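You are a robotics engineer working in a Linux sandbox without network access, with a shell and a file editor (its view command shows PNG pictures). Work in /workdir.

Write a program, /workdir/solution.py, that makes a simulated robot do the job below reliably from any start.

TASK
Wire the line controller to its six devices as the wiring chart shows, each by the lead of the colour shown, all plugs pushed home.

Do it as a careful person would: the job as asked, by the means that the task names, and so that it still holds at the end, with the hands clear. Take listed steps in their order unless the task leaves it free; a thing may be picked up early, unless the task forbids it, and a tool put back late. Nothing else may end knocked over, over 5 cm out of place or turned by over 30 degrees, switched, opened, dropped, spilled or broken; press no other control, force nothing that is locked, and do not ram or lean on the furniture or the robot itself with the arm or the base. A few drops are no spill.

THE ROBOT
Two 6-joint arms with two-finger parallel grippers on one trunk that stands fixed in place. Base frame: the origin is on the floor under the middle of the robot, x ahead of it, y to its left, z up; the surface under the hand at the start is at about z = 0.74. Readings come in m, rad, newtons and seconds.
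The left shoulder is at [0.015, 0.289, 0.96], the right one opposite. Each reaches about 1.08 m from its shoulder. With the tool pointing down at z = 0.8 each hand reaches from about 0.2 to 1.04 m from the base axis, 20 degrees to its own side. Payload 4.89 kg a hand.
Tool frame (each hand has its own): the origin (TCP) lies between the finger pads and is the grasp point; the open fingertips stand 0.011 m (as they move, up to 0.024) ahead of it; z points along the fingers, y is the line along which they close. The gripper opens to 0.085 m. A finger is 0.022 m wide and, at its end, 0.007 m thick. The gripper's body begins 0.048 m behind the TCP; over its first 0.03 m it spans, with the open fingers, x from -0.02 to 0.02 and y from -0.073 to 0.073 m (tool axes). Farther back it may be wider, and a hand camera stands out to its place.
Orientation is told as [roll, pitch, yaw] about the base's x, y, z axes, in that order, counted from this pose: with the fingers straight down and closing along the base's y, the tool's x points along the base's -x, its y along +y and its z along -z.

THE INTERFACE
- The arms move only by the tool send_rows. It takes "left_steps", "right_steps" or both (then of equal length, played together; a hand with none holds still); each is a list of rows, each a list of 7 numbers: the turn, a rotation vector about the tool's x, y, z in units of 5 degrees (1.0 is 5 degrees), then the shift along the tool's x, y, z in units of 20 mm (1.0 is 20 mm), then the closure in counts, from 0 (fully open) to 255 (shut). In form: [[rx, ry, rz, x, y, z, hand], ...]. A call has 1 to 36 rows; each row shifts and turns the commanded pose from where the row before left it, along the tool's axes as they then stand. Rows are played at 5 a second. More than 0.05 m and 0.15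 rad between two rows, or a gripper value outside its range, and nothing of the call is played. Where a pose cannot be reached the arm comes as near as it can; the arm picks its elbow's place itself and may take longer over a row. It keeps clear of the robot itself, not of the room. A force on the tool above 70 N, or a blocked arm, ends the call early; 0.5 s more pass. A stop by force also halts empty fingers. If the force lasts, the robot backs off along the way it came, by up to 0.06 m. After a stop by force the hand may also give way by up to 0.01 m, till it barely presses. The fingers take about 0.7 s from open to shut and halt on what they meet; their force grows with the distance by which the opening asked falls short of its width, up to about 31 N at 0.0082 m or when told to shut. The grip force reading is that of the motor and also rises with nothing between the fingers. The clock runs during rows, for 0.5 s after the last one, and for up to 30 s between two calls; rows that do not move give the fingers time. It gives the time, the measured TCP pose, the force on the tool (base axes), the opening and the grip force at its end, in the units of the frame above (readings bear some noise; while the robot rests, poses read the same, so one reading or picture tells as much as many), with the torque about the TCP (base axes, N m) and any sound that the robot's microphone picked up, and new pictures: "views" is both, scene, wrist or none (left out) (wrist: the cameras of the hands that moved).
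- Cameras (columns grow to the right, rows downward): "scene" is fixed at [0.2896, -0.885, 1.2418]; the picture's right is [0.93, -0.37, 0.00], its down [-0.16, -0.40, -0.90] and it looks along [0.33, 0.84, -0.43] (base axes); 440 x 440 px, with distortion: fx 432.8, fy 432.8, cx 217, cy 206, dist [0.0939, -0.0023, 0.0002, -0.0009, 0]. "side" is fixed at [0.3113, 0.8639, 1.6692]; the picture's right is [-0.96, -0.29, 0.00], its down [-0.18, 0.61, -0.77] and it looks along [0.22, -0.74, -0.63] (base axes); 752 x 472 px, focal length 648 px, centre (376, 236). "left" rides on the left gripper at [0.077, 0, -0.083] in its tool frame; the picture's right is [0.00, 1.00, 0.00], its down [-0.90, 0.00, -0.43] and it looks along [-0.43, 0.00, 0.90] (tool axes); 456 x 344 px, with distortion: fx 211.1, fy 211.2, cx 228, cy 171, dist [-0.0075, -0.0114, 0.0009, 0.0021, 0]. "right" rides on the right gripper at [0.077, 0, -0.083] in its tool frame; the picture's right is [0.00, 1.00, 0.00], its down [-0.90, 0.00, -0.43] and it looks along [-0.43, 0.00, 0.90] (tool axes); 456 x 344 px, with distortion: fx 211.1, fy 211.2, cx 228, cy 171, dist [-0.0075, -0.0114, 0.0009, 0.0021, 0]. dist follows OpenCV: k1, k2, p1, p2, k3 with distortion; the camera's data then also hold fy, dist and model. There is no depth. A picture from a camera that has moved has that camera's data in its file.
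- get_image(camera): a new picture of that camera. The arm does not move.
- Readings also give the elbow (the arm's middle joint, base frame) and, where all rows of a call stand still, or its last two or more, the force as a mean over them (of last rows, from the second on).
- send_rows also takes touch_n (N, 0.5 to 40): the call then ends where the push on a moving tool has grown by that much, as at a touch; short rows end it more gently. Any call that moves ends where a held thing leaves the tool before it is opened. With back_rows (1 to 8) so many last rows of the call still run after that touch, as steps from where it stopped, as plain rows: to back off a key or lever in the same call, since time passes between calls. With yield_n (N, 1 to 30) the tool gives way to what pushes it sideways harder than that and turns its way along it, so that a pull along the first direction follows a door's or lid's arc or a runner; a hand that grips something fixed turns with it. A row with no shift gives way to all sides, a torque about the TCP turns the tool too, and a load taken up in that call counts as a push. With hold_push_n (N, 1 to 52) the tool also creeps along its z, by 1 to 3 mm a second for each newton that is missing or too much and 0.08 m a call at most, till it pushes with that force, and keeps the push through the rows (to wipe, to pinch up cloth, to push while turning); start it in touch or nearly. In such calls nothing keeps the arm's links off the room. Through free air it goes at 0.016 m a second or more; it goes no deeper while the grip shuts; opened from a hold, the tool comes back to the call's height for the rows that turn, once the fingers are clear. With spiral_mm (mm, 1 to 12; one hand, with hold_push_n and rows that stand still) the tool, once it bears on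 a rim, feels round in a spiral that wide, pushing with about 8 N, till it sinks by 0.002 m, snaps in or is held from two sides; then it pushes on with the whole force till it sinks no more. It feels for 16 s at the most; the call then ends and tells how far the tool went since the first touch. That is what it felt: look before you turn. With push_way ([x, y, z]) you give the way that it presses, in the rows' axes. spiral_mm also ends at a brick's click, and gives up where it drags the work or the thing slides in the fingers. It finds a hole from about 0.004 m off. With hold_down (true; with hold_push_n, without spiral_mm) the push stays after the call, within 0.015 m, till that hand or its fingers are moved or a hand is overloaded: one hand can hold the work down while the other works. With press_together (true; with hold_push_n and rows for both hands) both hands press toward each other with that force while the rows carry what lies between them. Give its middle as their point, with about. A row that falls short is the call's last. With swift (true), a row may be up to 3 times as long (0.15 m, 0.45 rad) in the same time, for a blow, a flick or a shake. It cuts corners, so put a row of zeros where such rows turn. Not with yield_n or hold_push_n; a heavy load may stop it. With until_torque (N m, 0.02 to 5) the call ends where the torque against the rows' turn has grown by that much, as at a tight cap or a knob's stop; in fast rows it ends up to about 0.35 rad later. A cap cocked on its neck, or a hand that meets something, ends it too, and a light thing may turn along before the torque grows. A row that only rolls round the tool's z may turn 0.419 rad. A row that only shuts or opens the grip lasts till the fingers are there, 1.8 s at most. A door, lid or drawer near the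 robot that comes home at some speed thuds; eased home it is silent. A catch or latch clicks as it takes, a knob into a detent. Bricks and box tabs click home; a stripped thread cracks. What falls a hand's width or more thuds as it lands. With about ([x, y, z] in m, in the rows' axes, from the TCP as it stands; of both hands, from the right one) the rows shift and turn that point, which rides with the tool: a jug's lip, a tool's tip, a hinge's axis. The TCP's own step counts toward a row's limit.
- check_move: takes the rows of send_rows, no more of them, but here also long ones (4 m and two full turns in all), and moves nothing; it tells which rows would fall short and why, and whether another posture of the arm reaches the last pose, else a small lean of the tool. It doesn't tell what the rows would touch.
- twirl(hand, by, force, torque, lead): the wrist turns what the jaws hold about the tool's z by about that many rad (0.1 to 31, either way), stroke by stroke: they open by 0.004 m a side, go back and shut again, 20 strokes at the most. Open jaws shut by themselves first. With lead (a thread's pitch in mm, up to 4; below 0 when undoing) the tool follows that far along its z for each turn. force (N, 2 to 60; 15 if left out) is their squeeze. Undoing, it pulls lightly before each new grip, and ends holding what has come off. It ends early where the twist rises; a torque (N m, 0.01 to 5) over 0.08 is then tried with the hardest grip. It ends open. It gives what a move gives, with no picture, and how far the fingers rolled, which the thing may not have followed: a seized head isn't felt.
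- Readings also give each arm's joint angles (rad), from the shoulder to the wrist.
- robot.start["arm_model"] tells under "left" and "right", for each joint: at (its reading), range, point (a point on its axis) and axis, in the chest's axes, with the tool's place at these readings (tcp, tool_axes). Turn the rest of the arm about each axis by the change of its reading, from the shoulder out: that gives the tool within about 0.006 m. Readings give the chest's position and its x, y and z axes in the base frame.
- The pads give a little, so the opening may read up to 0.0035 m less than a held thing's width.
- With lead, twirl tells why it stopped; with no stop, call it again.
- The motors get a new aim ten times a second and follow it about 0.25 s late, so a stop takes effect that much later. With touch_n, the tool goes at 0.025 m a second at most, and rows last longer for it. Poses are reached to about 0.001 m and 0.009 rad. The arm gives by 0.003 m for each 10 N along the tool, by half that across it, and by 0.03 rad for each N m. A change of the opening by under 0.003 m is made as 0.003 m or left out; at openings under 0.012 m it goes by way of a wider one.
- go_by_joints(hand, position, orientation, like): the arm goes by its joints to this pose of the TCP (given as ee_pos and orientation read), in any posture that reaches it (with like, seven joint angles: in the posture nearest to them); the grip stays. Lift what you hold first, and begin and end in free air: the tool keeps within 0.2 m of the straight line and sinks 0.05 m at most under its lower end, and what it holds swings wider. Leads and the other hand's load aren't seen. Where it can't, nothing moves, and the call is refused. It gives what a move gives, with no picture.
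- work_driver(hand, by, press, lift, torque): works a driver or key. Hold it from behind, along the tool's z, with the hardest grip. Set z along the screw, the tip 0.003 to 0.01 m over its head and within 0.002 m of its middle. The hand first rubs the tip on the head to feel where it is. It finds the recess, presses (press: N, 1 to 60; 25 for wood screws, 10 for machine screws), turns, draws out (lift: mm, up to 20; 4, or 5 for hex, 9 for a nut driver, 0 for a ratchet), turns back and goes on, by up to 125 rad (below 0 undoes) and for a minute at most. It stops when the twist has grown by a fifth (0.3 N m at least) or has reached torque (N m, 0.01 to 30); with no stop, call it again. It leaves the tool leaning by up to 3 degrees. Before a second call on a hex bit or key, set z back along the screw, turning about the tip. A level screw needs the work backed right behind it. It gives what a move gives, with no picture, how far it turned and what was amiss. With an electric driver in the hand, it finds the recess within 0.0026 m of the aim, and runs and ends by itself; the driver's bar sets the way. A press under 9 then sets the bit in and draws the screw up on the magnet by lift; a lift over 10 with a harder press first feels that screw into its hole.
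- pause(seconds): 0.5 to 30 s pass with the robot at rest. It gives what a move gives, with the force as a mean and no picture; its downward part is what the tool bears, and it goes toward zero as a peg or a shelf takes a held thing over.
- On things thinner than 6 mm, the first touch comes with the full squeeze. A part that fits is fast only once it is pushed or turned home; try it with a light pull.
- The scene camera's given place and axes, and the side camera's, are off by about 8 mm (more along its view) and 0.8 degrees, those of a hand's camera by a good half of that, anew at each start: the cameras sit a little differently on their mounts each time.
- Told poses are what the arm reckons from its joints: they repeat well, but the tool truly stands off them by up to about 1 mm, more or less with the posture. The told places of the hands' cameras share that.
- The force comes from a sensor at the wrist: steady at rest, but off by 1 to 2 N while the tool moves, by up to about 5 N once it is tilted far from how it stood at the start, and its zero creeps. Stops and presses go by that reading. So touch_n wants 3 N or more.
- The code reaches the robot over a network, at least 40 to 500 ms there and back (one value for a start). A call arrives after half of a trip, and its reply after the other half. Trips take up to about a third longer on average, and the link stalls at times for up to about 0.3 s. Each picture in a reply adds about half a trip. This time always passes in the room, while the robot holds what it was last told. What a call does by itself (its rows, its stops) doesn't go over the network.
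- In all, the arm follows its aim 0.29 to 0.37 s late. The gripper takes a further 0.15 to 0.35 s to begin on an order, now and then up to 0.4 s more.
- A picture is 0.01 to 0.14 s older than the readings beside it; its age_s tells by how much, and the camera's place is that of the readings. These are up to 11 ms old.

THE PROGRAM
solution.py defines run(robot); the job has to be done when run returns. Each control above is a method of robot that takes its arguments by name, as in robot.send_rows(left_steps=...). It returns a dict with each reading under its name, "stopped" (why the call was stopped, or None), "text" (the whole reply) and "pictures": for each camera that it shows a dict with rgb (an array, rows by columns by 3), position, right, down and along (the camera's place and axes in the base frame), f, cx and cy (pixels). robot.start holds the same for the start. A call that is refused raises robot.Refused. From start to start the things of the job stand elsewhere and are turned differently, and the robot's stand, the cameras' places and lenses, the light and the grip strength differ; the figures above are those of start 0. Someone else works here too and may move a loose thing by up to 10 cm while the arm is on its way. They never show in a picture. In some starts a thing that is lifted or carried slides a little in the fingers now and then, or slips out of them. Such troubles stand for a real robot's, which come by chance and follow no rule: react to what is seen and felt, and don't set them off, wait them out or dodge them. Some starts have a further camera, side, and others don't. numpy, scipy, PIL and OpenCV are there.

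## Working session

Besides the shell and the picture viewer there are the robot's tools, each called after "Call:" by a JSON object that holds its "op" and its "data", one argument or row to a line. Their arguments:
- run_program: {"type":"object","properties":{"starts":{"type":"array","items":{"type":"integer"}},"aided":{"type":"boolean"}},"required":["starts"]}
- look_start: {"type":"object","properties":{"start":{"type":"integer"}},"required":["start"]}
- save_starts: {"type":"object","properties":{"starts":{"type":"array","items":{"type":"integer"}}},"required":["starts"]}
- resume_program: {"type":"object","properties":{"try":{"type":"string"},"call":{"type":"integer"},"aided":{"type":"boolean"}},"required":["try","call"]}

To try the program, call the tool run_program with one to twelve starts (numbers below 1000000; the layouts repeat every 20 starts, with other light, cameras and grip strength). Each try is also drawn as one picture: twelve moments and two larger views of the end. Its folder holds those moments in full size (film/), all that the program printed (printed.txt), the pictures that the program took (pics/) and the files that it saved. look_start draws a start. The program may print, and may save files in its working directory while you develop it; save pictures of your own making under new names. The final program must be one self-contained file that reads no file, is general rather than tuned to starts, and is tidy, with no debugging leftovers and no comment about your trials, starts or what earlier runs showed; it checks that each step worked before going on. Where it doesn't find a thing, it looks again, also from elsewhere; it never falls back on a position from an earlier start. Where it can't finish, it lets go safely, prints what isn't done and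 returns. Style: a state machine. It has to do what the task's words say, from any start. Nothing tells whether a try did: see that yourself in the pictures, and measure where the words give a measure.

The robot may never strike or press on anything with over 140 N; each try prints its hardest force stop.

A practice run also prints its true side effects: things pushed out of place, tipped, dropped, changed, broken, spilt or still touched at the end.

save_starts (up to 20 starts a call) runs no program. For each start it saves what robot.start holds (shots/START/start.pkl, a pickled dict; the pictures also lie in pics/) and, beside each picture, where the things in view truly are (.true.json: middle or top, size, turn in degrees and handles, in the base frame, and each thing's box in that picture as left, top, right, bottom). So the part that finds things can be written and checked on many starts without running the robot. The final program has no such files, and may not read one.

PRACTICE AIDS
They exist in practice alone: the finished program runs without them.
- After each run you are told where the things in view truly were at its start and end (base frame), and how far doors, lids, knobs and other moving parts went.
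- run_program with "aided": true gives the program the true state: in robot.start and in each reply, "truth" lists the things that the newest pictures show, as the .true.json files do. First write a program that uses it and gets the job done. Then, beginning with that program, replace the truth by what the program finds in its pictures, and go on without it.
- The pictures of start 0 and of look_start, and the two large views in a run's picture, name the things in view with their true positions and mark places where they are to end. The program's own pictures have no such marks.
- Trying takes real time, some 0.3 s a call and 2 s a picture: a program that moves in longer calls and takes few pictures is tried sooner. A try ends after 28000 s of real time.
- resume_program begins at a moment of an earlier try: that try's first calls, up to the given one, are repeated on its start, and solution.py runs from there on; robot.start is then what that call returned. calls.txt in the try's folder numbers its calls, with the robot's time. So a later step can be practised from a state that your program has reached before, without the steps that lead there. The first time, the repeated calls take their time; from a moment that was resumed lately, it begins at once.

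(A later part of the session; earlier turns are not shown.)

```bash
cd /workdir && cat src/a_head.py src/g_plan.py; cat dev/hooks.py; cat dev/build.py; ls runs | tail -30
```

```text
"""Wire the line controller to its six devices as the chart shows.

Every plug is taken off the bench with the hand leaning 45 degrees over its cord, so that a quarter
turn of the wrist stands it upright; it is then pushed into its socket until it snaps.
"""
import contextlib
import copy

import cv2
import numpy as np
from scipy.optimize import least_squares, linear_sum_assignment
from scipy.spatial.transform import Rotation

HANDS = ('left', 'right')
SIDE = {'left': 1, 'right': -1}
UP = np.array([0.0, 0.0, 1.0])
DOWN = np.diag([-1.0, 1.0, -1.0])
BENCH_Z = 0.74
CAMERA_AT = np.array([0.077, 0.0, -0.083])

# The board, in its own frame: origin on the bench under the middle of the device sockets, x toward
# the controller, y to the left. Sockets 0-5 are the devices' and 6-11 the ports 1-6, from the left.
DEVICE_TOP, PORT_TOP = 0.0343, 0.0483
SOCKETS = np.array([[0.0, 0.053 * (2.5 - i), DEVICE_TOP] for i in range(6)]
                   + [[0.120, 0.040 * (2.5 - i), PORT_TOP] for i in range(6)])
PLATE = (-0.084, 0.164, -0.162, 0.162)
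CONTROLLER = (0.081, 0.154, -0.129, 0.129)
DEVICE_ROW = (-0.074, 0.016, -0.156, 0.156)


def unit(v):
    return np.asarray(v, float) / np.linalg.norm(v)


def turn_z(angle):
    return Rotation.from_euler('z', angle).as_matrix()


def heading(angle):
    return np.array([np.cos(angle), np.sin(angle), 0.0])


def bearing(way):
    return np.arctan2(way[1], way[0])


def tool_axes(yaw=0.0, tilt=0.0):
    """Tool frame turned by yaw; a positive tilt swings the fingers toward the camera's side."""
    return Rotation.from_euler('ZY', [yaw, tilt]).as_matrix() @ DOWN


def within(points, box, margin=0.0):
    x, y = points[..., 0], points[..., 1]
    return (x > box[0] - margin) & (x < box[1] + margin) & (y > box[2] - margin) & (y < box[3] + margin)


# ---------------------------------------------------------------- room on the bench

BENCH_AREA = (-0.40, 0.32, -0.62, 0.42)
BEFORE_BOARD = (-0.40, 0.0, -0.185, 0.185)
# Balls that enclose the hand with its fingers nearly shut: x, y, z in the tool's frame, and the radius.
HAND = np.array([(x, side * y, z, radius) for side in (-1, 1) for x, y, z, radius in (
    (0.0, 0.010, 0.010, 0.012), (0.0, 0.020, -0.015, 0.018), (0.0, 0.040, -0.050, 0.026), (0.0, 0.035, -0.085, 0.032),
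    (-0.035, 0.010, -0.095, 0.026), (0.077, 0.008, -0.095, 0.028), (0.0, 0.0, -0.150, 0.050), (0.0, 0.0, -0.242, 0.080))])


class Bench:
    """What stands on the bench, and where its top was last seen bare."""
    STEP = 0.004

    def __init__(self, board, chart):
        self.board, self.chart = board, chart
        self.points = board.to_base(grid(BENCH_AREA, 0.003, self.STEP))
        self.cluttered = np.ones(self.points.shape[:2], np.float32)
        self.filled = set()

    def note(self, view):
        rgb, seen = view.sample(self.points)
        rays = self.points - view.pose()[0]
        seen &= np.hypot(rays[..., 0], rays[..., 1]) < -1.1 * rays[..., 2]
        self.cluttered[seen] = ramp(greenness(rgb), 0.9, 0.4)[seen]

    def clutter(self, points):
        cells = np.round((self.board.to_local(points)[..., :2] - BENCH_AREA[::2]) / self.STEP).astype(int)
        inside = ((cells >= 0) & (cells < self.cluttered.shape)).all(axis=-1)
        cells[~inside] = 0
        return np.where(inside, self.cluttered[cells[..., 0], cells[..., 1]], 1.0)

    def hides(self, view, points):
        """Which of these points lie under the board or the chart, or are hidden by them."""
        local, eye = self.board.to_local(points), self.board.to_local(view.pose()[0])
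        hidden = within(local, PLATE, -0.004)
        for box, top in ((DEVICE_ROW, DEVICE_TOP), (CONTROLLER, PORT_TOP)):
            for z in (top / 3, top * 2 / 3, top):
                hidden |= within(local + (eye - local) * (z - local[..., 2:]) / (eye[2] - local[..., 2:]), box)
        return hidden | within(self.chart.to_local(points), (-0.005, 1.0, -CHART_HALF_WIDTH, CHART_HALF_WIDTH), 0.01)

    def clearance(self, pose):
        """The least room between the hand and the board, the plugs that stand in it, or the chart."""
        balls = pose.place + HAND[:, :3] @ pose.axes.T
        boxes = [(PLATE, 0.006), (DEVICE_ROW, DEVICE_TOP), ((-0.074, -0.044, *DEVICE_ROW[2:]), 0.058), (CONTROLLER, PORT_TOP)]
        boxes += [((x - 0.012, x + 0.012, y - 0.012, y + 0.012), z + 0.055) for x, y, z in SOCKETS[sorted(self.filled)]]
        local = self.board.to_local(balls)
        gaps = [np.linalg.norm(local - np.clip(local, [*box[::2], -1], [*box[1::2], top]), axis=1) for box, top in boxes]
        local = self.chart.to_local(balls) @ Rotation.from_euler('y', CHART_LEAN).as_matrix()
        gaps.append(np.linalg.norm(local - np.clip(local, [0, -CHART_HALF_WIDTH, -1], [1, CHART_HALF_WIDTH, 0.31]), axis=1) - 0.01)
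        return (np.min(gaps, axis=0) - HAND[:, 3]).min()


def slanted_grasp(plug):
    """The fingers' lowest corner on the bench a little behind the plug's middle, the hand leaning over its cord."""
    return Pose.putting(FINGER_CORNER, plug.along(-0.007) - PLUG_RADIUS * UP, bearing(-plug.way), SLANT)


def upright_grasp(plug):
    """The fingers straight down round a plug or a cord, turned the shorter way."""
    yaw, radius = bearing(-plug.way), CORD_RADIUS if isinstance(plug, Cord) else PLUG_RADIUS
    return Pose.putting(FINGERTIP, plug.centre - radius * UP, yaw if abs(yaw) < 1.9 else bearing(plug.way), 0.0)


def finger_room(view, plug, grasp):
    """The best sideways shift of a grasp, and how much lies where the fingers then come down and close."""
    alongs = range(-13, 4, 2) if grasp.tilt else range(-12, 13, 2)
    options = []
    for shift in (0, -2.5, 2.5):
        acrosses = [side * across for side in (-1, 1) for across in np.arange(8.5, 18 + side * shift)]
        rgb, seen = view.sample(beside(plug.centre - 0.002 * UP, plug.way, stencil(alongs, acrosses)))
        options.append((np.where(seen, ramp(greenness(rgb), 0.7, 0.2), 1.0).mean() + 0.008 * abs(shift), shift))
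    clutter, shift = min(options)
    return grasp.shifted(0.001 * shift * np.cross(UP, plug.way)), clutter


def descent(aloft, end, profile):
    """Poses from one pose to another, with the fingertips at the profile's heights over the bench."""
    poses = []
    for share, height, turned in profile:
        spot = (1 - share) * (aloft.place + aloft.axes @ FINGERTIP) + share * (end.place + end.axes @ FINGERTIP)
        hand = aloft.toward(end, turned)
        poses.append(Pose.putting(FINGERTIP, np.r_[spot[:2], BENCH_Z + height], hand.yaw, hand.tilt))
    return poses


def held_aloft(arm, spot, height, yaw):
    """A pose that holds a plug high over a spot, leaning toward the shoulder as far as the reach asks."""
    place = np.r_[spot[:2], BENCH_Z + height + 0.02]
    outward = bearing(place - arm.shoulder)
    return arm.first_in_reach(Pose(place, yaw + turn * (outward - yaw), -lean * SLANT)
                              for turn, lean in ((0, 0), (0, 0.5), (0, 1), (0.5, 1), (1, 1)))





import pickle, time, io, base64, zlib, traceback, os
np.set_printoptions(suppress=True, linewidth=200, precision=4)
LOG, CLOCK, CALLS = [], [0.0], [0]
PEEK = __PEEK__
RESUME = __RESUME__
LOGF = open('log.txt', 'w')
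def debug(*a): print(f'[{CLOCK[0]:.0f}]', *a, file=LOGF, flush=True)
class Counted:
    def __init__(self, robot): self._r = robot
    def __getattr__(self, name):
        f = getattr(self._r, name)
        if name in ('start', 'Refused'): return f
        def call(**k):
            CALLS[0] += 1
            r = f(**k); CLOCK[0] = r.get('clock', CLOCK[0])
            return r
        return call
def trace(rig, moves, reply):
    extra = [l for l in reply['text'].split('\n') if l and not l.startswith(('left', 'right', 'clock', 'chest'))]
    for arm in moves:
        print(f"   #{CALLS[0]} {reply['clock']:.1f} {arm.name[0]} {arm.place} y{np.degrees(arm.aim.yaw):.0f} t{np.degrees(arm.aim.tilt):.0f} e{((arm.place - arm.aim.place) * 1000).round(1)} F{arm.force} g{arm.gap}", (reply['stopped'] or '')[:60], [e[:300] for e in extra if not e.startswith('stop')] or '', file=LOGF, flush=True)
def keep(rig, arm, reply):
    picture = dict(reply['pictures'][arm.name])
    entry = dict(arm=arm.name, picture=picture, gap=arm.gap, mount=arm.camera.mount, balance=arm.camera.balance, level=arm.camera.level, clock=CLOCK[0], place=arm.place, axes=arm.axes,
                 held=arm.held and (arm.held.colour, arm.held.centre, arm.held.way), board=arm.board and [*arm.board.origin, arm.board.yaw], truth=reply.get('truth'), call=CALLS[0])
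    LOG.append(entry)
    debug('view', CALLS[0])
def peek(job, name):
    if PEEK:
        cam = 'side' if 'side' in job.rig.robot.start.get('pictures', {}) else 'scene'
        r = job.rig.robot.get_image(camera=cam)
        debug('peek', name, CALLS[0])
class P(pickle.Pickler):
    def persistent_id(self, obj):
        if isinstance(obj, type) and obj.__module__ == Job.__module__ and globals().get(obj.__name__) is obj: return obj.__name__
        if isinstance(obj, Counted): return 'ROBOT'
        if isinstance(obj, View): return 'NONE'
class U(pickle.Unpickler):
    def persistent_load(self, key): return None if key == 'NONE' else globals()[key]
STATES = {}
def note_state(job, state):
    debug('==', state.__name__, job.wire and job.wire.colour, job.arm and job.arm.name, 'call', CALLS[0])
    if job.bench is not None and state.__name__ in ('find_plug', 'line_up', 'unplug', 'finish', 'inspect', 'plan_work', 'carry_to_device', 'carry_to_port', 'lay_out'):
        buf = io.BytesIO(); P(buf).dump((job, state.__name__)); STATES.setdefault(CALLS[0], zlib.compress(buf.getvalue(), 1))
def begin(robot):
    global ROBOT
    ROBOT = Counted(robot)
    if RESUME:
        CALLS[0] = RESUME[0]
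        job, name = U(io.BytesIO(zlib.decompress(base64.b64decode(RESUME[1])))).load()
        for w in job.wires: w.__dict__.setdefault('failures', 0)
        return job, getattr(job, name)
    job = Job(ROBOT)
    return job, job.find_board
def dump(job):
    pickle.dump(LOG, open('log.pkl', 'wb')); pickle.dump(STATES, open('states.pkl', 'wb'))
    print('END', round(CLOCK[0]), 'filled', sorted(job.bench.filled) if job.bench else None, 'looks', [w.looks for w in job.wires])
def note_press(job, depth, rest):
    arm, seat = job.arm, job.seat
    debug('press', job.socket(), round(depth, 4), 'tip', ((arm.place - seat.place) @ turn_z(seat.yaw) * 1000).round(1), 'F', ((arm.force - rest) @ turn_z(seat.yaw)).round(1), 'snap' in job.rig.sounds)
"usage: build.py [dev|peek|final] [+extra.py] [resume=RUN:CALL]"
import glob,sys,re,pickle,base64
mode=sys.argv[1] if len(sys.argv)>1 else 'dev'
s=''.join(open(f).read() for f in sorted(glob.glob('/workdir/src/*.py')))
if mode=='final':
    s=''.join(l for l in s.splitlines(True) if not l.rstrip().endswith('# DEV'))
else:
    resume=None
    for a in sys.argv[2:]:
        if a.startswith('resume='):
            r,c=a[7:].split(':'); resume=(int(c),base64.b64encode(pickle.load(open(f'/workdir/runs/{r}/states.pkl','rb'))[int(c)]).decode())
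    s=s.replace('    job = Job(robot)\n    state = job.find_board\n','    job, state = begin(robot)\n')
    s=s.replace('def run(robot):','def run_job(robot):')
    s+=open('/workdir/dev/hooks.py').read().replace('__PEEK__',str(mode=='peek')).replace('__RESUME__',repr(resume))
    s+='''
def run(robot):
    try: run_job(robot)
    except Exception:
        traceback.print_exc(); debug(traceback.format_exc()); pickle.dump(LOG, open('log.pkl', 'wb')); pickle.dump(STATES, open('states.pkl', 'wb'))
'''
    for a in sys.argv[2:]:
        if a.startswith('+'): s+=open('/workdir/'+a[1:]).read()
compile(s,'solution.py','exec'); open('/workdir/solution.py','w').write(s); print(len(s.splitlines()),'lines')
013_start3
013_start8
014_start0
014_start1
014_start3
014_start8
015_start0
015_start1
015_start3
015_start8
016_start102
016_start104
016_start105
016_start106
016_start107
016_start109
016_start110
016_start111
017_start102
018_start102
019_start102
020_start102
021_start112
021_start113
021_start114
021_start115
021_start116
021_start117
021_start118
021_start119
```

```bash
cd /workdir && grep -n "press\|== push_in\|== leave\|floor\|protrusion" runs/021_start114/log.txt | head -120; cat dev/t_push.py
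```

```text
78:[97] protrusion 16.2
82:[102] floor True -0.8
85:[108] == push_in red left call 57
88:[111] press 2 0.0055 tip [ 0.2 -0.5 -3. ] F [ 0.2 -0.5  4.8] False
91:[114] press 2 0.0165 tip [  0.   -0.4 -10.7] F [-0.2 -0.5 12.7] True
92:[114] == leave_plug red left call 60
129:[155] protrusion 14.2
133:[160] floor True -0.3
136:[166] == push_in red right call 87
139:[168] press 6 0.0055 tip [ 0.7  0.3 -2.7] F [0.8 2.6 4.9] False
142:[172] press 6 0.0165 tip [ 0.4  0.5 -6.8] F [-0.4  5.1 16.1] False
144:[174] press 6 0.0185 tip [  0.6   1.  -10.6] F [ 0.4  4.9 12.4] True
145:[174] == leave_plug red right call 91
213:[266] protrusion 13.6
217:[271] floor True -0.7
220:[277] == push_in white left call 142
223:[279] press 0 0.0055 tip [ 0.3  0.2 -3.1] F [0.4 2.  4.9] False
226:[283] press 0 0.0165 tip [  0.    0.3 -10.8] F [ 0.6  1.4 11.4] True
227:[283] == leave_plug white left call 145
259:[321] protrusion 14.1
263:[326] floor True -0.2
266:[332] == push_in white right call 170
269:[334] press 7 0.0055 tip [ 0.   0.1 -3.3] F [0.1 1.6 4.7] False
272:[338] press 7 0.0165 tip [  0.1   0.4 -10.6] F [-0.7  3.  11. ] True
273:[338] == leave_plug white right call 173
341:[428] protrusion 13.9
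345:[434] floor True -0.6
348:[439] == push_in blue left call 224
351:[442] press 4 0.0055 tip [ 0.3  0.1 -2.9] F [-0.4 -0.1  4.4] False
354:[446] press 4 0.0165 tip [  0.2  -0.1 -10.7] F [-0.4 -0.4 10.6] True
355:[446] == leave_plug blue left call 227
387:[483] protrusion 14.6
391:[488] floor True -0.2
394:[493] == push_in blue right call 252
397:[496] press 8 0.0055 tip [ 0.2  0.5 -2.9] F [-0.1  0.7  4. ] False
400:[500] press 8 0.0165 tip [ -0.1   0.5 -10.5] F [ 0.3  1.7 10.1] True
401:[500] == leave_plug blue right call 255
469:[592] protrusion 14.1
473:[597] floor True -0.6
476:[602] == push_in yellow left call 306
479:[605] press 1 0.0055 tip [-0.1 -0.  -2.9] F [-0.6 -0.1  4.3] False
482:[609] press 1 0.0165 tip [ -0.2  -0.1 -10.6] F [ 0.6 -0.1 10.3] True
483:[609] == leave_plug yellow left call 309
518:[651] protrusion 16.4
522:[656] floor True -0.4
525:[662] == push_in yellow right call 336
528:[665] press 9 0.0055 tip [ 0.7  0.  -3.3] F [-0.6  1.5  5.5] False
531:[668] press 9 0.0165 tip [ 0.3  0.3 -7.9] F [-1.1  4.3 16.3] False
533:[670] press 9 0.0185 tip [ 0.2  0.4 -9.3] F [-1.   4.5 18.6] True
534:[670] == leave_plug yellow right call 340
569:[716] protrusion 15.5
573:[721] floor True -0.9
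576:[726] == push_in purple left call 368
579:[729] press 5 0.0055 tip [ 0.1 -0.4 -3.1] F [-1.3  0.   4.2] False
582:[733] press 5 0.0165 tip [  0.1  -0.3 -11.3] F [-1.1  0.9 11.2] True
583:[733] == leave_plug purple left call 371
615:[770] protrusion 14.7
619:[775] floor True -0.3
622:[781] == push_in purple right call 396
625:[784] press 10 0.0055 tip [ 0.5  0.5 -2.8] F [ 1.3 -0.1  3.8] False
628:[787] press 10 0.0165 tip [  0.5   0.6 -10.4] F [ 1.5  2.1 11.7] True
629:[787] == leave_plug purple right call 399
694:[875] protrusion 14.4
698:[880] floor True -0.6
701:[885] == push_in orange left call 448
704:[888] press 3 0.0055 tip [ 0.1 -0.  -3.3] F [ 0.5 -0.3  5.7] False
707:[892] press 3 0.0165 tip [ -0.3  -0.  -10.6] F [-1.   0.1 11. ] True
708:[892] == leave_plug orange left call 451
771:[967] protrusion 14.6
775:[972] floor True -0.2
778:[978] == push_in orange right call 497
781:[981] press 11 0.0055 tip [ 0.1  0.3 -2.9] F [-0.1  0.9  4.7] False
784:[984] press 11 0.0165 tip [ -0.1   0.4 -10.7] F [ 0.6  2.6 11.3] True
785:[984] == leave_plug orange right call 500
exec(open('/workdir/dev/t_tilt.py').read().split("if __name__")[0])
rows=[]
for run in [a for a in sys.argv[1:] if a[0]!='-']:
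    log=logged(run); calls=sorted(log); txt=open(f'/workdir/runs/{run}/log.txt').read()
    for m in re.finditer(r'view (\d+)\n[^\n]*== push_in[^\n]*\n(.*?)== (leave_plug|back_off)',txt,re.S):
        c=int(m[1]); P=[(int(p[1]),float(p[2]),np.array(p[3].split(),float),np.array(p[4].split(),float),p[5]=='True') for p in re.finditer(r'press (\d+) (\S+) tip \[(.*?)\] F \[(.*?)\] (\w+)',m[2])]
        ts=[]
        for e in (log[calls[calls.index(c)-1]],log[c]):
            t=truth(e,e['held'][0],e['place']+e['axes']@e['held'][1]); ts.append(t['tilt'] if t else -1)
        k=P[0][0]; seated=[t for t in log[calls[-1]]['truth'] if t['name']==log[c]['held'][0]+' plug' and (t['centre'][2]>.795)==(k>5)]
        first=[p for p in P if p[1]<.006]; deep=[p for p in P if p[1]>.006]
        rows.append((run[-3:],c,k,ts,first,deep,seated[0]['centre'][2] if seated else 0))
if __name__=='__main__':
  for r,c,k,ts,first,deep,z in rows:
    if not deep or not deep[0][4]: print(r,c,k,ts,len(first),first[-1][3],'|',*[f"{p[2]}{p[3]}{'*'*p[4]}".replace('  ',' ') for p in deep[:2]],z)
  ok=[x for x in rows if x[5] and x[5][0][4]]
  print(len(ok),len(rows),'tilt before/after ok',np.bincount([x[3][0] for x in ok if x[3][0]>=0]),np.bincount([x[3][1] for x in ok if x[3][1]>=0]))
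  print('first F ok',np.percentile([x[4][-1][3] for x in ok],[5,25,50,75,95],axis=0).round(1).T)
```

```bash
cd /workdir && cat src/b_view.py src/c_board.py src/d_leads.py src/e_chart.py
```

```text
# ---------------------------------------------------------------- pictures

class Camera:
    """What is learnt about a hand camera: its error on the mount and its colour cast."""

    def __init__(self):
        self.mount = np.zeros(6)
        self.balance = np.ones(3, np.float32)
        self.level = 130.0


class View:
    """One picture of a hand camera, with its geometry."""

    def __init__(self, picture, camera, gap):
        self.camera = camera
        self.raw = np.asarray(picture['rgb'], np.float32)
        self.told_place = np.array(picture['position'], float)
        u, _, vt = np.linalg.svd(np.array([picture['right'], picture['down'], picture['along']], float).T)
        self.told_axes = u @ vt
        self.focal = np.array([picture['f'], picture.get('fy', picture['f'])], float)
        self.centre = np.array([picture['cx'], picture['cy']], float)
        self.dist = np.array(picture.get('dist', [0.0] * 5), float)
        self.free = self.clear_of_hand(gap)
        self.cache = {}

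    def clear_of_hand(self, gap):
        """Mask of the pixels that the hand's own fingers and body leave free."""
        height, width = self.raw.shape[:2]
        dark = (cv2.blur(self.raw, (3, 3)).max(axis=2) < 62).astype(np.uint8)
        dark[:height // 2] = 0
        _, labels = cv2.connectedComponents(cv2.morphologyEx(dark, cv2.MORPH_OPEN, np.ones((5, 5), np.uint8)))
        hand = np.isin(labels, np.setdiff1d(labels[-4], [0])).astype(np.uint8)
        tip = 0.024 - 0.013 * (gap / 0.085) ** 2
        for side in (-1, 1):
            box = np.array([[x, side * (gap / 2 + y), z] for x in (-0.012, 0.012) for y in (-0.001, 0.010)
                            for z in (tip + 0.001, tip - 0.05)]) - CAMERA_AT
            local = box @ np.array([[0, 1, 0], [-0.903, 0, -0.43], [-0.43, 0, 0.903]]).T - self.camera.mount[:3]
            cv2.fillConvexPoly(hand, cv2.convexHull(self.to_pixels(local).astype(np.int32)), 1)
        free = 1 - cv2.dilate(hand, np.ones((9, 9), np.uint8))
        free[[0, -1]] = free[:, [0, -1]] = 0
        return free.astype(np.float32)

    @property
    def rgb(self):
        return np.minimum(self.raw * self.camera.balance, 255 * self.camera.balance.min())

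    @property
    def shade(self):
        """The picture in units of the bench's green, which evens out the exposure."""
        if 'shade' not in self.cache:
            rgb = self.rgb
            green = rgb[..., 1][(greenness(rgb) > 0.9) & (self.free > 0)]
            if len(green) > 8000:
                self.camera.level = float(np.percentile(green, 60))
            self.cache['shade'] = rgb / np.float32(self.camera.level)
        return self.cache['shade']

    def layers(self, colour):
        """Two images in one: the likeness to a lead's colour, and to the black of a plug's sleeve."""
        if colour not in self.cache:
            self.cache[colour] = cv2.merge([likeness(self.shade, colour), ramp(self.shade.max(axis=2), 0.85, 0.45)])
        return self.cache[colour]

    def pose(self, mount=None):
        mount = self.camera.mount if mount is None else mount
        return (self.told_place + self.told_axes @ mount[:3],
                self.told_axes @ Rotation.from_rotvec(mount[3:]).as_matrix())

    def to_pixels(self, local):
        depth = np.maximum(local[..., 2], 1e-3)
        x, y = np.clip(local[..., 0] / depth, -2, 2), np.clip(local[..., 1] / depth, -2, 2)
        k1, k2, p1, p2, k3 = self.dist
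        r = x * x + y * y
        gain = 1 + r * (k1 + r * (k2 + r * k3))
        return np.stack([x * gain + 2 * p1 * x * y + p2 * (r + 2 * x * x),
                         y * gain + p1 * (r + 2 * y * y) + 2 * p2 * x * y], -1) * self.focal + self.centre

    def project(self, points, mount=None):
        place, axes = self.pose(mount)
        return self.to_pixels((np.asarray(points) - place) @ axes)

    def sample(self, points, image=None):
        """Values of the picture (or of an image like it) at a 2-D array of points, and where they are seen."""
        pixels = self.project(points).astype(np.float32)
        values = cv2.remap(self.rgb if image is None else image, pixels, None, cv2.INTER_LINEAR,
                           borderMode=cv2.BORDER_REPLICATE)
        return values, cv2.remap(self.free, pixels, None, cv2.INTER_NEAREST) > 0


def grid(box, z, step):
    """Points of a level rectangle; rows run along x, columns along y."""
    x, y = np.meshgrid(np.arange(box[0], box[1], step), np.arange(box[2], box[3], step), indexing='ij')
    return np.stack([x, y, np.full_like(x, z)], -1)


def greenness(rgb):
    """About 1 on the green bench top, 0 on anything else."""
    r, g, b = np.moveaxis(rgb, -1, 0)
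    return np.clip(np.minimum((g - r) / (g + 10) - 0.15, (g - b) / (g + 10) + 0.12) * 5, 0, 1)


# ---------------------------------------------------------------- the board

class Frame:
    """An upright frame that stands on the bench."""

    def __init__(self, x, y, z, yaw):
        self.origin, self.yaw = np.array([x, y, z]), yaw
        self.axes = turn_z(yaw)

    def to_base(self, points):
        return np.asarray(points) @ self.axes.T + self.origin

    def to_local(self, points):
        return (np.asarray(points) - self.origin) @ self.axes


def spot_board(views):
    """Rough pose of the board: a dark controller and a row of devices on a light plate."""
    step, reach = 0.004, 0.2
    area = (0.25, 1.15, -0.6, 0.6)
    layers = []
    for z, measure in ((0.0, 'green'), (DEVICE_TOP, 'green'), (0.005, 'light'), (PORT_TOP, 'slate')):
        points = grid(area, BENCH_Z + z, step)
        total, count = np.zeros(points.shape[:2], np.float32), np.full(points.shape[:2], 1e-3, np.float32)
        for view in views:
            rgb, seen = view.sample(points)
            level = np.percentile(view.rgb[view.free > 0].min(axis=1), 97)
            green = greenness(rgb)
            value = {'green': green > 0.5,
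                     'light': rgb.min(axis=2) > 0.55 * level,
                     'slate': (green < 0.5) & (rgb.max(axis=2) < 0.65 * level) & (rgb[..., 2] > 1.1 * rgb[..., 0])}
            total += (2.0 * value[measure] - 1) * seen
            count += seen
        layers.append(total / count)
    patch = grid((-reach, reach + step / 2, -reach, reach + step / 2), 0.0, step)
    best = (-1.0, None)
    for yaw in np.radians(np.arange(-30, 30.1, 1.5)):
        local = patch @ turn_z(yaw)
        trough = within(local, (0.035, 0.06, -0.15, 0.15))
        stencils = (1.0 * (within(local, PLATE, 0.025) & (local[..., 0] < 0.15)) - 2.0 * within(local, PLATE, 0.01)
                    + 1.0 * within(local, (-0.07, 0.17, -0.147, 0.147), 0.005),
                    -1.0 * within(local, DEVICE_ROW, -0.004),
                    1.0 * trough - 1.0 * within(local, CONTROLLER, -0.015),
                    2.0 * within(local, CONTROLLER) - 1.0 * within(local, (0.095, 0.154, -0.129, 0.129), 0.012))
        score = sum(cv2.matchTemplate(layer, (stencil / np.abs(stencil).sum()).astype(np.float32), cv2.TM_CCORR)
                    for layer, stencil in zip(layers, stencils)) / len(layers)
        i, j = np.unravel_index(score.argmax(), score.shape)
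        if score[i, j] > best[0]:
            best = (score[i, j], Frame(area[0] + reach + i * step, area[2] + reach + j * step, BENCH_Z, yaw))
    return best[1] if best[0] > 0.45 else None


def socket_response(view, board, index, reach):
    """How much each spot within reach of a socket's supposed place looks like a small disc on a plain top."""
    step, pad = 0.0005, 14
    half = int(round(reach / step)) + pad
    offsets = grid((-half * step, (half + 0.5) * step) * 2, 0.0, step)
    rgb, seen = view.sample(board.to_base(SOCKETS[index] + offsets))
    rgb = np.log(rgb + 25)
    radius = np.hypot(*np.mgrid[-pad:pad + 1, -pad:pad + 1]) * step

    def mean(image, inner, outer):
        kernel = np.clip((outer - radius) / step + 0.5, 0, 1) * np.clip((radius - inner) / step + 0.5, 0, 1)
        return cv2.filter2D(image, -1, (kernel / kernel.sum()).astype(np.float32))

    around, square = mean(rgb, 0.0045, 0.0068), (rgb * rgb).sum(axis=2)
    rough = mean(square, 0.0045, 0.0068) - (around * around).sum(axis=2)
    differs = mean(square, -1, 0.0034) + ((around - 2 * mean(rgb, -1, 0.0034)) * around).sum(axis=2)
    response = np.sqrt(np.maximum(differs, 0)) - 1.3 * np.sqrt(np.maximum(rough, 0))
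    response[mean(seen.astype(np.float32), -1, 0.0068) < 0.999] = 0
    return response[pad:-pad, pad:-pad], offsets[pad:-pad, pad:-pad]


def centre_of_socket(view, board, index, offset):
    """Refine a socket's place to the point about which its picture is symmetric; None where there is none."""
    rings = np.array([r * heading(a) for r in np.arange(0.001, 0.0051, 0.0005) for a in np.arange(12) * np.pi / 12])
    image = np.log(cv2.GaussianBlur(view.rgb, (0, 0), 0.6) + 25)
    for step in (0.0004, 0.0001):
        trials = offset + grid((-4 * step, 4.5 * step) * 2, 0.0, step).reshape(-1, 1, 3)
        one, _ = view.sample(board.to_base(SOCKETS[index] + trials + rings), image)
        other, _ = view.sample(board.to_base(SOCKETS[index] + trials - rings), image)
        both = np.concatenate([one, other], axis=1)
        skew = ((one - other) ** 2).mean(axis=(1, 2)) / (both.var(axis=1).mean(axis=1) + 1e-5)
        offset = trials[skew.argmin(), 0]
    return board.to_base(SOCKETS[index] + offset) if skew.min() < 0.45 else None


def sight_sockets(view, board, reach):
    """Pixels of the sockets that a view shows, by index, when the board is known to within reach."""
    maps = [socket_response(view, board, index, reach + 0.003) for index in range(12)]
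    offsets = maps[0][1]
    widened = [cv2.dilate(np.clip(response, 0, 0.15), np.ones((7, 7), np.uint8)) for response, _ in maps]
    best = (-1.0, None)
    for slant in np.linspace(-1, 1, 9) * reach * 4:
        shifts = slant * np.cross(UP, SOCKETS - SOCKETS.mean(axis=0))
        total = sum(np.roll(response, -np.round(shift[:2] / 0.0005).astype(int), (0, 1))
                    for response, shift in zip(widened, shifts))
        total = cv2.blur(total, (5, 5))
        if total.max() > best[0]:
            best = (total.max(), offsets[np.unravel_index(total.argmax(), total.shape)] + shifts)
    sightings = {}
    for index, ((response, _), expected) in enumerate(zip(maps, best[1])):
        response = response * (np.linalg.norm(offsets - expected, axis=2) < 0.004)
        if response.max() > 0.04:
            point = centre_of_socket(view, board, index, offsets[np.unravel_index(response.argmax(), response.shape)])
            if point is not None:
                sightings[index] = view.project(point)
    return sightings


def calibrate(views, board):
    """Fit the board's pose and the camera's mount to the sockets in views from several sides."""
    camera = views[0].camera
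    prior = np.array([0.004] * 3 + [0.008] * 3)
    for reach in (0.014, 0.003):
        sightings = [(view, sight_sockets(view, board, reach)) for view in views]
        sightings = [(view, list(found), np.array(list(found.values()))) for view, found in sightings if len(found) > 3]
        if len(sightings) < 3:
            return None

        def misses(x):
            sockets = Frame(*x[:4]).to_base(SOCKETS)
            return np.concatenate([view.project(sockets[indices], x[4:]) - pixels
                                   for view, indices, pixels in sightings])

        fit = least_squares(lambda x: np.r_[misses(x).ravel(), 0.4 * x[4:] / prior, 0.4 * (x[2] - BENCH_Z) / 0.0003],
                            np.r_[board.origin, board.yaw, camera.mount], loss='soft_l1', f_scale=0.4, x_scale=1e-3)
        board, camera.mount = Frame(*fit.x[:4]), fit.x[4:]
    errors = np.linalg.norm(misses(fit.x), axis=1)
    debug('calibration', len(errors), [len(s[1]) for s in sightings], np.percentile(errors, [50, 90, 100]).round(2), (fit.x * 1000).round(1))  # DEV
    return board if (errors < 1.0).sum() >= 22 else None


# ---------------------------------------------------------------- plugs and cords

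# Lead colours: hue in degrees, its tolerance, and the colour in units of the bench's green.
COLOURS = {'red': (2, 12, (1.50, 0.50, 0.45)), 'orange': (25, 10, (1.75, 0.95, 0.42)),
           'yellow': (53, 13, (1.75, 1.52, 0.52)), 'blue': (217, 16, (0.42, 0.80, 1.55)),
           'purple': (273, 22, (1.02, 0.62, 1.40)), 'white': (None, None, (1.70, 1.68, 1.66))}
PLUG_RADIUS, CORD_RADIUS, HALF_BODY, TO_TIP = 0.006, 0.002, 0.014, 0.0235


def ramp(value, low, high):
    return np.clip((value - low) / (high - low), 0, 1)


def balance_colours(views, board):
    """Set the camera's white balance from the board's grey plate."""
    samples = []
    for view in views:
        rgb, seen = view.sample(board.to_base(grid((0.035, 0.06, -0.14, 0.14), 0.005, 0.002)), view.raw)
        samples.append(rgb[seen & (rgb.min(axis=2) > 100)])
    samples = np.concatenate(samples)
    samples = samples[samples.max(axis=1) <= max(250, np.percentile(samples.max(axis=1), 20))]
    grey = np.median(samples / samples.mean(axis=1, keepdims=True), axis=0)
    views[0].camera.balance = (1 / grey).astype(np.float32)


def likeness(shade, colour):
    """How well colours, given in units of the bench's green, match a lead's own (0 to 1)."""
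    hue, saturation, value = cv2.split(cv2.cvtColor(shade, cv2.COLOR_RGB2HSV))
    own_hue, tolerance, own = COLOURS[colour]
    if own_hue is None:
        return ramp(saturation, 0.32, 0.18) * ramp(value, 0.95, 1.25)
    off = np.abs((hue - own_hue + 180) % 360 - 180) / tolerance
    return ramp(off, 1.4, 0.8) * ramp(saturation, 0.22, 0.36) * ramp(value / max(own), 0.48, 0.66)


class Plug:
    """A plug as seen: the middle of its body and the way its pin points."""

    def __init__(self, colour, centre, way, score=0.0):
        self.colour, self.centre, self.way, self.score = colour, np.array(centre), unit(way), score

    def along(self, distance):
        return self.centre + distance * self.way

    def seen_from(self, pose):
        """The same plug in the frame of a tool that has closed on it."""
        centred = np.array([1, 0, 1])
        return type(self)(self.colour, centred * ((self.centre - pose.place) @ pose.axes), centred * (self.way @ pose.axes))


class Cord(Plug):
    """A straight stretch of a cord, which points to its nearer plug."""


def stencil(alongs, acrosses):
    return np.array([(a, c) for a in alongs for c in acrosses]) * 0.001


def beside(centres, ways, spots):
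    """Points at (along, across) offsets from level plugs; one row of points for each plug."""
    centres, ways = np.atleast_2d(centres)[:, None], np.atleast_2d(ways)[:, None]
    return centres + spots[:, :1] * ways + spots[:, 1:] * np.cross(UP, ways)


PLUG_PARTS = {'body': stencil((-12.5, -9, -4.5, 0, 4.5, 9, 12.5), (-4, 0, 4)),
              'flank': stencil((-11, -5.5, 0, 5.5, 11), (-8, 8)),
              'ends': stencil((-16.5, 16.5), (-4.5, 4.5)),
              'sleeve': stencil((-17, -19, -21, -23), (-2, 2)),
              'pin': stencil((17, 19, 21), (-1, 1)),
              'cord': stencil((-28, -32), (-3, -1.5, 0, 1.5, 3))}


# Stages of a search for a plug's pose: the step in place, the turns and the pitches to try.
FROM_ABOVE = ((0.0025, np.arange(-180, 180, 10), 0), (0.001, np.arange(-9, 10, 3), 0), (0.0003, np.arange(-3, 4), 0))
FROM_TWO_SIDES = ((0.001, np.arange(-9, 10, 3), np.arange(-12, 25, 4)), (0.0004, np.arange(-3, 4), np.arange(-4, 5)))


def plug_scores(view, colour, centres, ways):
    """How well a plug at each of these poses matches the picture; 1 is a clean plug on a plain ground."""
    across = np.cross(ways, centres - view.pose()[0])
    across /= np.linalg.norm(across, axis=1, keepdims=True) + 1e-9
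    spots = np.concatenate(list(PLUG_PARTS.values()))
    points = centres[:, None] + spots[:, :1] * ways[:, None] + spots[:, 1:] * across[:, None]
    values, seen = view.sample(points, view.layers(colour))
    values[~seen] = 0
    cuts = np.cumsum([len(part) for part in PLUG_PARTS.values()])[:-1]
    own, dark = (dict(zip(PLUG_PARTS, np.split(values[..., k], cuts, axis=1))) for k in (0, 1))
    shape = own['body'].mean(axis=1) - 0.5 * own['flank'].mean(axis=1) - 0.25 * own['ends'].mean(axis=1)
    sleeve = dark['sleeve'].mean(axis=1) - 0.3 * dark['pin'].mean(axis=1)
    return 0.65 * shape + 0.25 * sleeve + 0.1 * own['cord'].max(axis=1)


def fit_lying_plug(views, colour, centre, stages, angle=0.0):
    """The best pose of a plug near a point, as it lies when pressed flat, and how far its cord's curl tips it pin down."""
    pose = np.array([centre[0], centre[1], angle, 0.0])
    for step, turns, pitches in stages:
        shifts = step * np.arange(-3, 4)
        trials = pose + np.stack(np.meshgrid(shifts, shifts, np.radians(turns), np.radians(pitches)), -1).reshape(-1, 4)
        x, y, angle, pitch = trials.T
        centres = np.c_[x, y, centre[2] + PLUG_RADIUS * (np.cos(pitch) - 1) + HALF_BODY * np.abs(np.sin(pitch))]
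        ways = np.c_[np.cos(angle) * np.cos(pitch), np.sin(angle) * np.cos(pitch), -np.sin(pitch)]
        each = np.array([plug_scores(view, colour, centres, ways) for view in views])
        scores = each.mean(axis=0)
        best = scores.argmax()
        pose = trials[(scores >= scores[best] - 0.004) & (np.abs(angle - angle[best]) < 0.2)].mean(axis=0)
    return Plug(colour, [*pose[:2], centre[2]], heading(pose[2]), min(scores[best], each[-1, best])), pose[3]


def lying_plugs(view, bench, board, colours, area):
    """The plugs of these colours that lie on the bench within an area of the board's frame."""
    points = board.to_base(grid(area, PLUG_RADIUS, 0.002))
    shown = ~bench.hides(view, points)
    found = []
    for colour in colours:
        values, seen = view.sample(points, view.layers(colour))
        thick = cv2.GaussianBlur(values[..., 0] * (seen & shown), (0, 0), 2.0)
        peak = cv2.GaussianBlur(thick, (0, 0), 2.0) * (thick > 0.55)
        spots = np.argwhere((peak > 0) & (peak >= cv2.dilate(peak, np.ones((7, 7), np.uint8))))
        spots = sorted(map(tuple, spots), key=lambda spot: abs(peak[spot] - 0.65))[:8]
        found += [fit_lying_plug([view], colour, points[spot], FROM_ABOVE)[0] for spot in spots]
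    return distinct([plug for plug in found if plug.score > 0.68])


def lying_cords(view, bench, board, colour, area):
    """Stretches of a cord within an area of the board's frame, scored by the bare bench on both sides."""
    points = board.to_base(grid(area, CORD_RADIUS, 0.003))
    values, seen = view.sample(points, view.layers(colour))
    spots = points[(values[..., 0] > 0.5) & seen & ~bench.hides(view, points)][:2000]
    if len(spots) == 0:
        return []
    ways = np.repeat([heading(angle) for angle in np.radians(np.arange(0, 180, 12))], len(spots), axis=0)
    centres = np.resize(spots, ways.shape)
    own = view.sample(beside(centres, ways, stencil(range(-15, 16, 5), (0,))), view.layers(colour))[0][..., 0]
    rgb, seen = view.sample(beside(centres, ways, stencil(range(-14, 15, 4), (-16, -13, -10, -7, 7, 10, 13, 16))))
    scores = own.mean(axis=1) * (ramp(greenness(rgb), 0.2, 0.7) * seen).mean(axis=1) ** 3
    return distinct([Cord(colour, centres[k], ways[k], scores[k]) for k in np.flatnonzero(scores > 0.6)])


def distinct(plugs):
    kept = []
    for plug in sorted(plugs, key=lambda plug: -plug.score):
        if all(np.linalg.norm(plug.centre - other.centre) > 0.0105 for other in kept):
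            kept.append(plug)
    return kept


def stands_in(view, mouth, colour):
    """Whether a plug of this colour is seen upright in a socket, with its sleeve at the height of one that is home."""
    across = unit(np.cross(UP, mouth - view.pose()[0]))
    (body, body_seen), (sleeve, sleeve_seen) = (
        view.sample([mouth + spots[:, :1] * UP + spots[:, 1:] * across], view.shade)
        for spots in (stencil(range(2, 19, 4), (-3.5, 0, 3.5)), stencil((30, 33, 36), (-2, 0, 2))))
    return min((likeness(1.25 * body, colour) * body_seen).mean(),
               (ramp(sleeve.max(axis=2), 0.85, 0.45) * sleeve_seen).mean()) > 0.33


def slide_in_fingers(view, plug):
    """How far a held plug has slid toward its pin, by the edge between body and sleeve; None if that is not seen."""
    shifts = np.arange(-0.010, 0.0061, 0.0002)
    across = unit(np.cross(plug.way, plug.centre - view.pose()[0]))
    front = unit(np.cross(plug.way, across))
    spots = np.vstack([stencil((1, 2, 3, 5), (-1.5, 0, 1.5)), stencil((-1, -2, -3, -5), (-1.5, 0, 1.5))])
    points = (plug.along(-HALF_BODY) + 0.005 * front + (shifts[:, None, None] + spots[:, :1]) * plug.way
              + spots[:, 1:] * across)
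    level = cv2.GaussianBlur(view.rgb.max(axis=2), (0, 0), 0.8)
    body, sleeve = (part.mean(axis=1) for part in np.split(view.sample(points, level)[0], 2, axis=1))
    best = (body - sleeve).argmax()
    debug('slide', round(shifts[best], 4), body[best].round(), sleeve[best].round())  # DEV
    return shifts[best] + 0.0018 if body[best] > 1.5 * sleeve[best] else None


# ---------------------------------------------------------------- the chart

CHART_LEAN, CHART_HALF_WIDTH = np.radians(30), 0.214
CHART_ROWS = 0.2265 - 0.0397 * np.arange(6)


def chart_spots(ups, lefts):
    """Points of each of the chart's rows, in its own frame: origin under its middle, x away from the reader."""
    up, left = np.moveaxis(stencil(ups, lefts) + np.c_[CHART_ROWS, 0 * CHART_ROWS][:, None], -1, 0)
    return np.stack([up * np.sin(CHART_LEAN), left, 0.002 + up * np.cos(CHART_LEAN)], -1)


def locate_chart(view, board):
    """Pose of the chart behind the board, from the pattern of its port badges and lead bars."""
    inked = np.hstack([chart_spots((-9, 0, 9), (155, 181)), chart_spots((-8.5,), (130, 60, -10))]).reshape(-1, 3)
    blank = np.hstack([chart_spots((-19, 19), (168,)), chart_spots((0,), (195,)), chart_spots((8,), (140, -20)),
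                       chart_spots((-19,), (130, -10))]).reshape(-1, 3)
    paper = view.rgb.min(axis=2)
    ink = ramp(paper / np.percentile(paper[view.free > 0], 93), 0.8, 0.45).astype(np.float32)
    pose, score = np.array([0.25, 0.0, 0.0]), 0.0
    for blur, steps, counts in ((1.5, (0.006, 0.008, 0.04), (15, 32, 5)), (0.7, (0.0015, 0.002, 0.01), (4, 4, 4))):
        image = cv2.GaussianBlur(ink, (0, 0), blur)
        xs, ys, yaws = (value + step * np.arange(-n, n + 1) for value, step, n in zip(pose, steps, counts))
        places = np.array([[x, y, 0.0] for x in xs for y in ys])
        score = -1.0
        for yaw in yaws:
            points = places[:, None] + np.vstack([inked, blank]) @ turn_z(yaw).T
            values, seen = view.sample(board.to_base(points), image)
            values[~seen] = 0.5
            scores = values[:, :len(inked)].mean(axis=1) - values[:, len(inked):].mean(axis=1)
            if scores.max() > score:
                score, pose = scores.max(), np.r_[places[scores.argmax(), :2], yaw]
    debug('chart', pose, score)  # DEV
    return Frame(*board.to_base([*pose[:2], 0.0]), board.yaw + pose[2]) if score > 0.55 else None


def match_colours(these, those):
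    """For each of these colours, the index of its match among those; None unless the match is clear."""
    def signature(colours):
        logs = np.log(np.asarray(colours) / np.mean(colours) + 0.25)
        return logs - 0.5 * logs.mean(axis=1, keepdims=True)

    costs = np.linalg.norm(signature(these)[:, None] - signature(those), axis=2)
    match = linear_sum_assignment(costs)[1]
    own = costs[np.arange(len(match)), match]
    swaps = costs[:, match] + costs[:, match].T - own - own[:, None]
    debug('match', own.max().round(2), np.sort(swaps, axis=None)[len(match)].round(2))  # DEV
    return match if own.max() < 0.6 and np.sort(swaps, axis=None)[len(match)] > 0.08 else None


def median_colours(views, patches):
    """The colour of each patch of points; None if one of them is hidden."""
    rgb, seen = (np.concatenate(part, axis=1) for part in zip(*(view.sample(patches) for view in views)))
    if seen.mean(axis=1).min() < 0.3:
        return None
    return np.array([np.median(row[shown], axis=0) for row, shown in zip(rgb, seen)])


def read_chart(view, chart, board_views, board):
    """For ports 1 to 6, the lead's colour and the index of the device whose housing has the swatch's colour."""
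    bars = median_colours([view], chart.to_base(chart_spots((-8.5,), range(-15, 140, 10))))
    swatches = median_colours([view], chart.to_base(chart_spots((-7, 0, 7), (-37, -44, -51))))
    tops = np.pad(stencil((-10, -5, 0, 5, 10), (-17, -13, -9, 9, 13, 17)), ((0, 0), (0, 1)))
    housings = median_colours(board_views, board.to_base(SOCKETS[:6, None] + tops))
    if bars is None or swatches is None or housings is None:
        return None
    colours = match_colours(bars, [own for _, _, own in COLOURS.values()])
    devices = match_colours(swatches, housings)
    if colours is None or devices is None:
        return None
    return [(list(COLOURS)[colour], int(device)) for colour, device in zip(colours, devices)]
```

```bash
cd /workdir && python dev/t_push.py 021_start112 021_start113 021_start114 021_start115 021_start116 021_start117 021_start118 021_start119 2>&1 | cut -c1-200
```

```text
112 165 7 [1, 1] 1 [0.4 0.7 4.6] | [ 0.2 -0.3 -7.4][ 0.1 2.6 15.9] [ 0.5 -0.3 -11.1][ 0.7 2.4 12.8]* 0.802
114 87 6 [2, 2] 1 [0.8 2.6 4.9] | [ 0.4 0.5 -6.8][-0.4 5.1 16.1] [ 0.6  1. -10.6][ 0.4 4.9 12.4]* 0.802
114 336 9 [4, 4] 1 [-0.6  1.5  5.5] | [ 0.3 0.3 -7.9][-1.1 4.3 16.3] [ 0.2 0.4 -9.3][-1.  4.5 18.6]* 0.804
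116 151 6 [0, 1] 1 [-0.   1.4  5.8] | [ 0.5 0. -6.9][-0.4 3.3 17.7] [ 0.8 0. -7.3][-0.7 3.7 20.2] 0.803
116 183 0 [1, 1] 1 [ 0.4 -0.5  4.2] | [ 0.3 -0.6 -6.8][-1. -0.3 16. ] [ 0.7 -0.6 -7.3][-1. -0.7 18.7] 0.789
116 198 0 [4, 4] 1 [2.  0.1 4.2] | [ 0.4 -0.5 -7.2][ 0.4 -0.1 16.6] [ 0.3 -0.5 -10.8][-2.2 -0.9 13. ]* 0.789
116 312 8 [2, 2] 1 [0.7 0.6 5.4] | [ 0. -0.4 -7.2][-0.4 3.4 17.9] [ 0.1 -0.8 -8.7][-0.3 3.8 19.8] 0.802
116 357 1 [1, 1] 2 [ 0.2 -2.6  4.2] | [ 1.5 -0.3 -6.2][ 0.2 -2.9 17.7] [ 1.3 -0.3 -7.5][ 1.3 -2.2 18.6] 0.788
116 374 1 [1, 1] 1 [-1.5 -0.8  6.1] | [ 0.4 -0.4 -6.9][-0.8 -2.5 15.9] [ 0.9 -0.4 -7.4][-0.7 -3.6 18.3] 0.788
116 553 10 [1, 1] 1 [-0.9  1.4  4. ] | [-0.4 -0.2 -6.7][-0.3 2.3 16.3] [-0.1 -0.3 -7.9][-1.4 3.3 18.9] 0.803
116 598 3 [-1, -1] 1 [-1.3 -3.4  5.3] | [-0.2 -0.6 -7. ][-0.7 -2.8 16.9] [ -0.1 -0.9 -11. ][ 0.2 -2.8 14.2]* 0
116 626 11 [-1, -1] 1 [0.4 1.5 5.5] | [-0.9 -0.4 -7.8][-0.5 3.8 17.5] [-0.6 -0.1 -9. ][-0.5 3.6 18.1] 0
117 428 10 [0, 0] 1 [ 1.4 -3.6  4.8] | [-0.2 -1.1 -5.8][ 1.8 -0.7 19.1] [-0.7 -1.1 -6.3][ 0.7 -1.1 22.2] 0.803
117 443 10 [3, 3] 1 [-1.3 -0.8  4.1] | [-0.7 -1.3 -6.7][-0.1 3.2 18.5] [-0.8 -1.5 -7.1][ 0.1 3.9 22.1] 0.803
117 458 10 [4, 4] 1 [ 0.5 -2.6  4.3] | [-0.5 -1.3 -6.4][-0.3 2.5 19.8] [-0.6 -1.2 -6.8][ 1.8 1.2 22.3] 0.803
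117 473 10 [4, 4] 1 [-1.5 -3.3  3.6] | [-0.7 -1.2 -7. ][-2.1 -0.9 18.7] [-0.7 -1.5 -8.1][-1.7 -1.5 19.3] 0.803
117 488 10 [4, 3] 5 [0.9 1.  4.5] | [-0.1 -1.2 -7.2][ 2.  0.1 16.3] [-0.2 -1.2 -7.5][ 1.7 1. 19.1] 0.803
117 534 10 [0, 1] 1 [ 1.5 -3.2  3.9] | [ 0.6 -1. -6.6][ 1.6 1.1 18.9] [ 0.3 -1. -7.5][ 0.4 0.8 20.2] 0.803
117 549 10 [1, 1] 1 [ 1.4 -2.2  6. ] | [-0. -0.8 -6.9][ 1. -1.2 17.5] [ 0.1 -1.1 -10.1][ 2. -0.9 15. ]* 0.803
117 582 3 [-1, -1] 1 [1.5 0.1 6.6] | [-0.1 0.1 -7.2][-0.2 0.4 17.3] [ 0.8  0.2 -11.1][ 0.3 -0.1 14.9]* 0
119 180 0 [2, 1] 1 [-0.3 -1.3  4. ] | [ 0.4 -0.5 -7.2][-1.6 -2.8 17.7] [ -0.1 -0.8 -11.3][-0.9 -2.6 13.3]* 0.789
119 344 8 [1, 1] 1 [-1.7  3.4  6.4] | [-0.1 -0.1 -6.7][-1.1 3.4 19.1] [ -0.5 -0.1 -10.4][-2.  3.6 16.5]* 0.803
119 375 1 [1, 1] 1 [-0.7 -1.9  3.9] | [ 0.5 -0.8 -7. ][-1.5 -3.8 17.5] [ 0.8 -0.8 -7.5][ 0.3 -3.9 20.5] 0.788
119 390 1 [4, 6] 1 [ 0.9 -1.2  5.2] | [ 0.4 -0.5 -6.9][-1.2 -4. 19.9] [ -0.2 -0.8 -11. ][-1.1 -4. 15.8]* 0.788
119 532 3 [-1, -1] 1 [-1.  -1.5  5.5] | [ 0.8 -0.6 -7.5][-1.6 -4.3 18.7] [ 0.  -1. -11.1][-2.2 -4.4 15.6]* 0
85 110 tilt before/after ok [13 41 10  4  2  0  0  0  1] [16 41  7  3  3  0  0  0  1]
first F ok [[-1.2 -0.2  0.2  1.   2.1]
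 [-1.9 -0.4  0.6  1.4  2.7]
 [ 3.8  4.2  4.7  5.2  6. ]]
```

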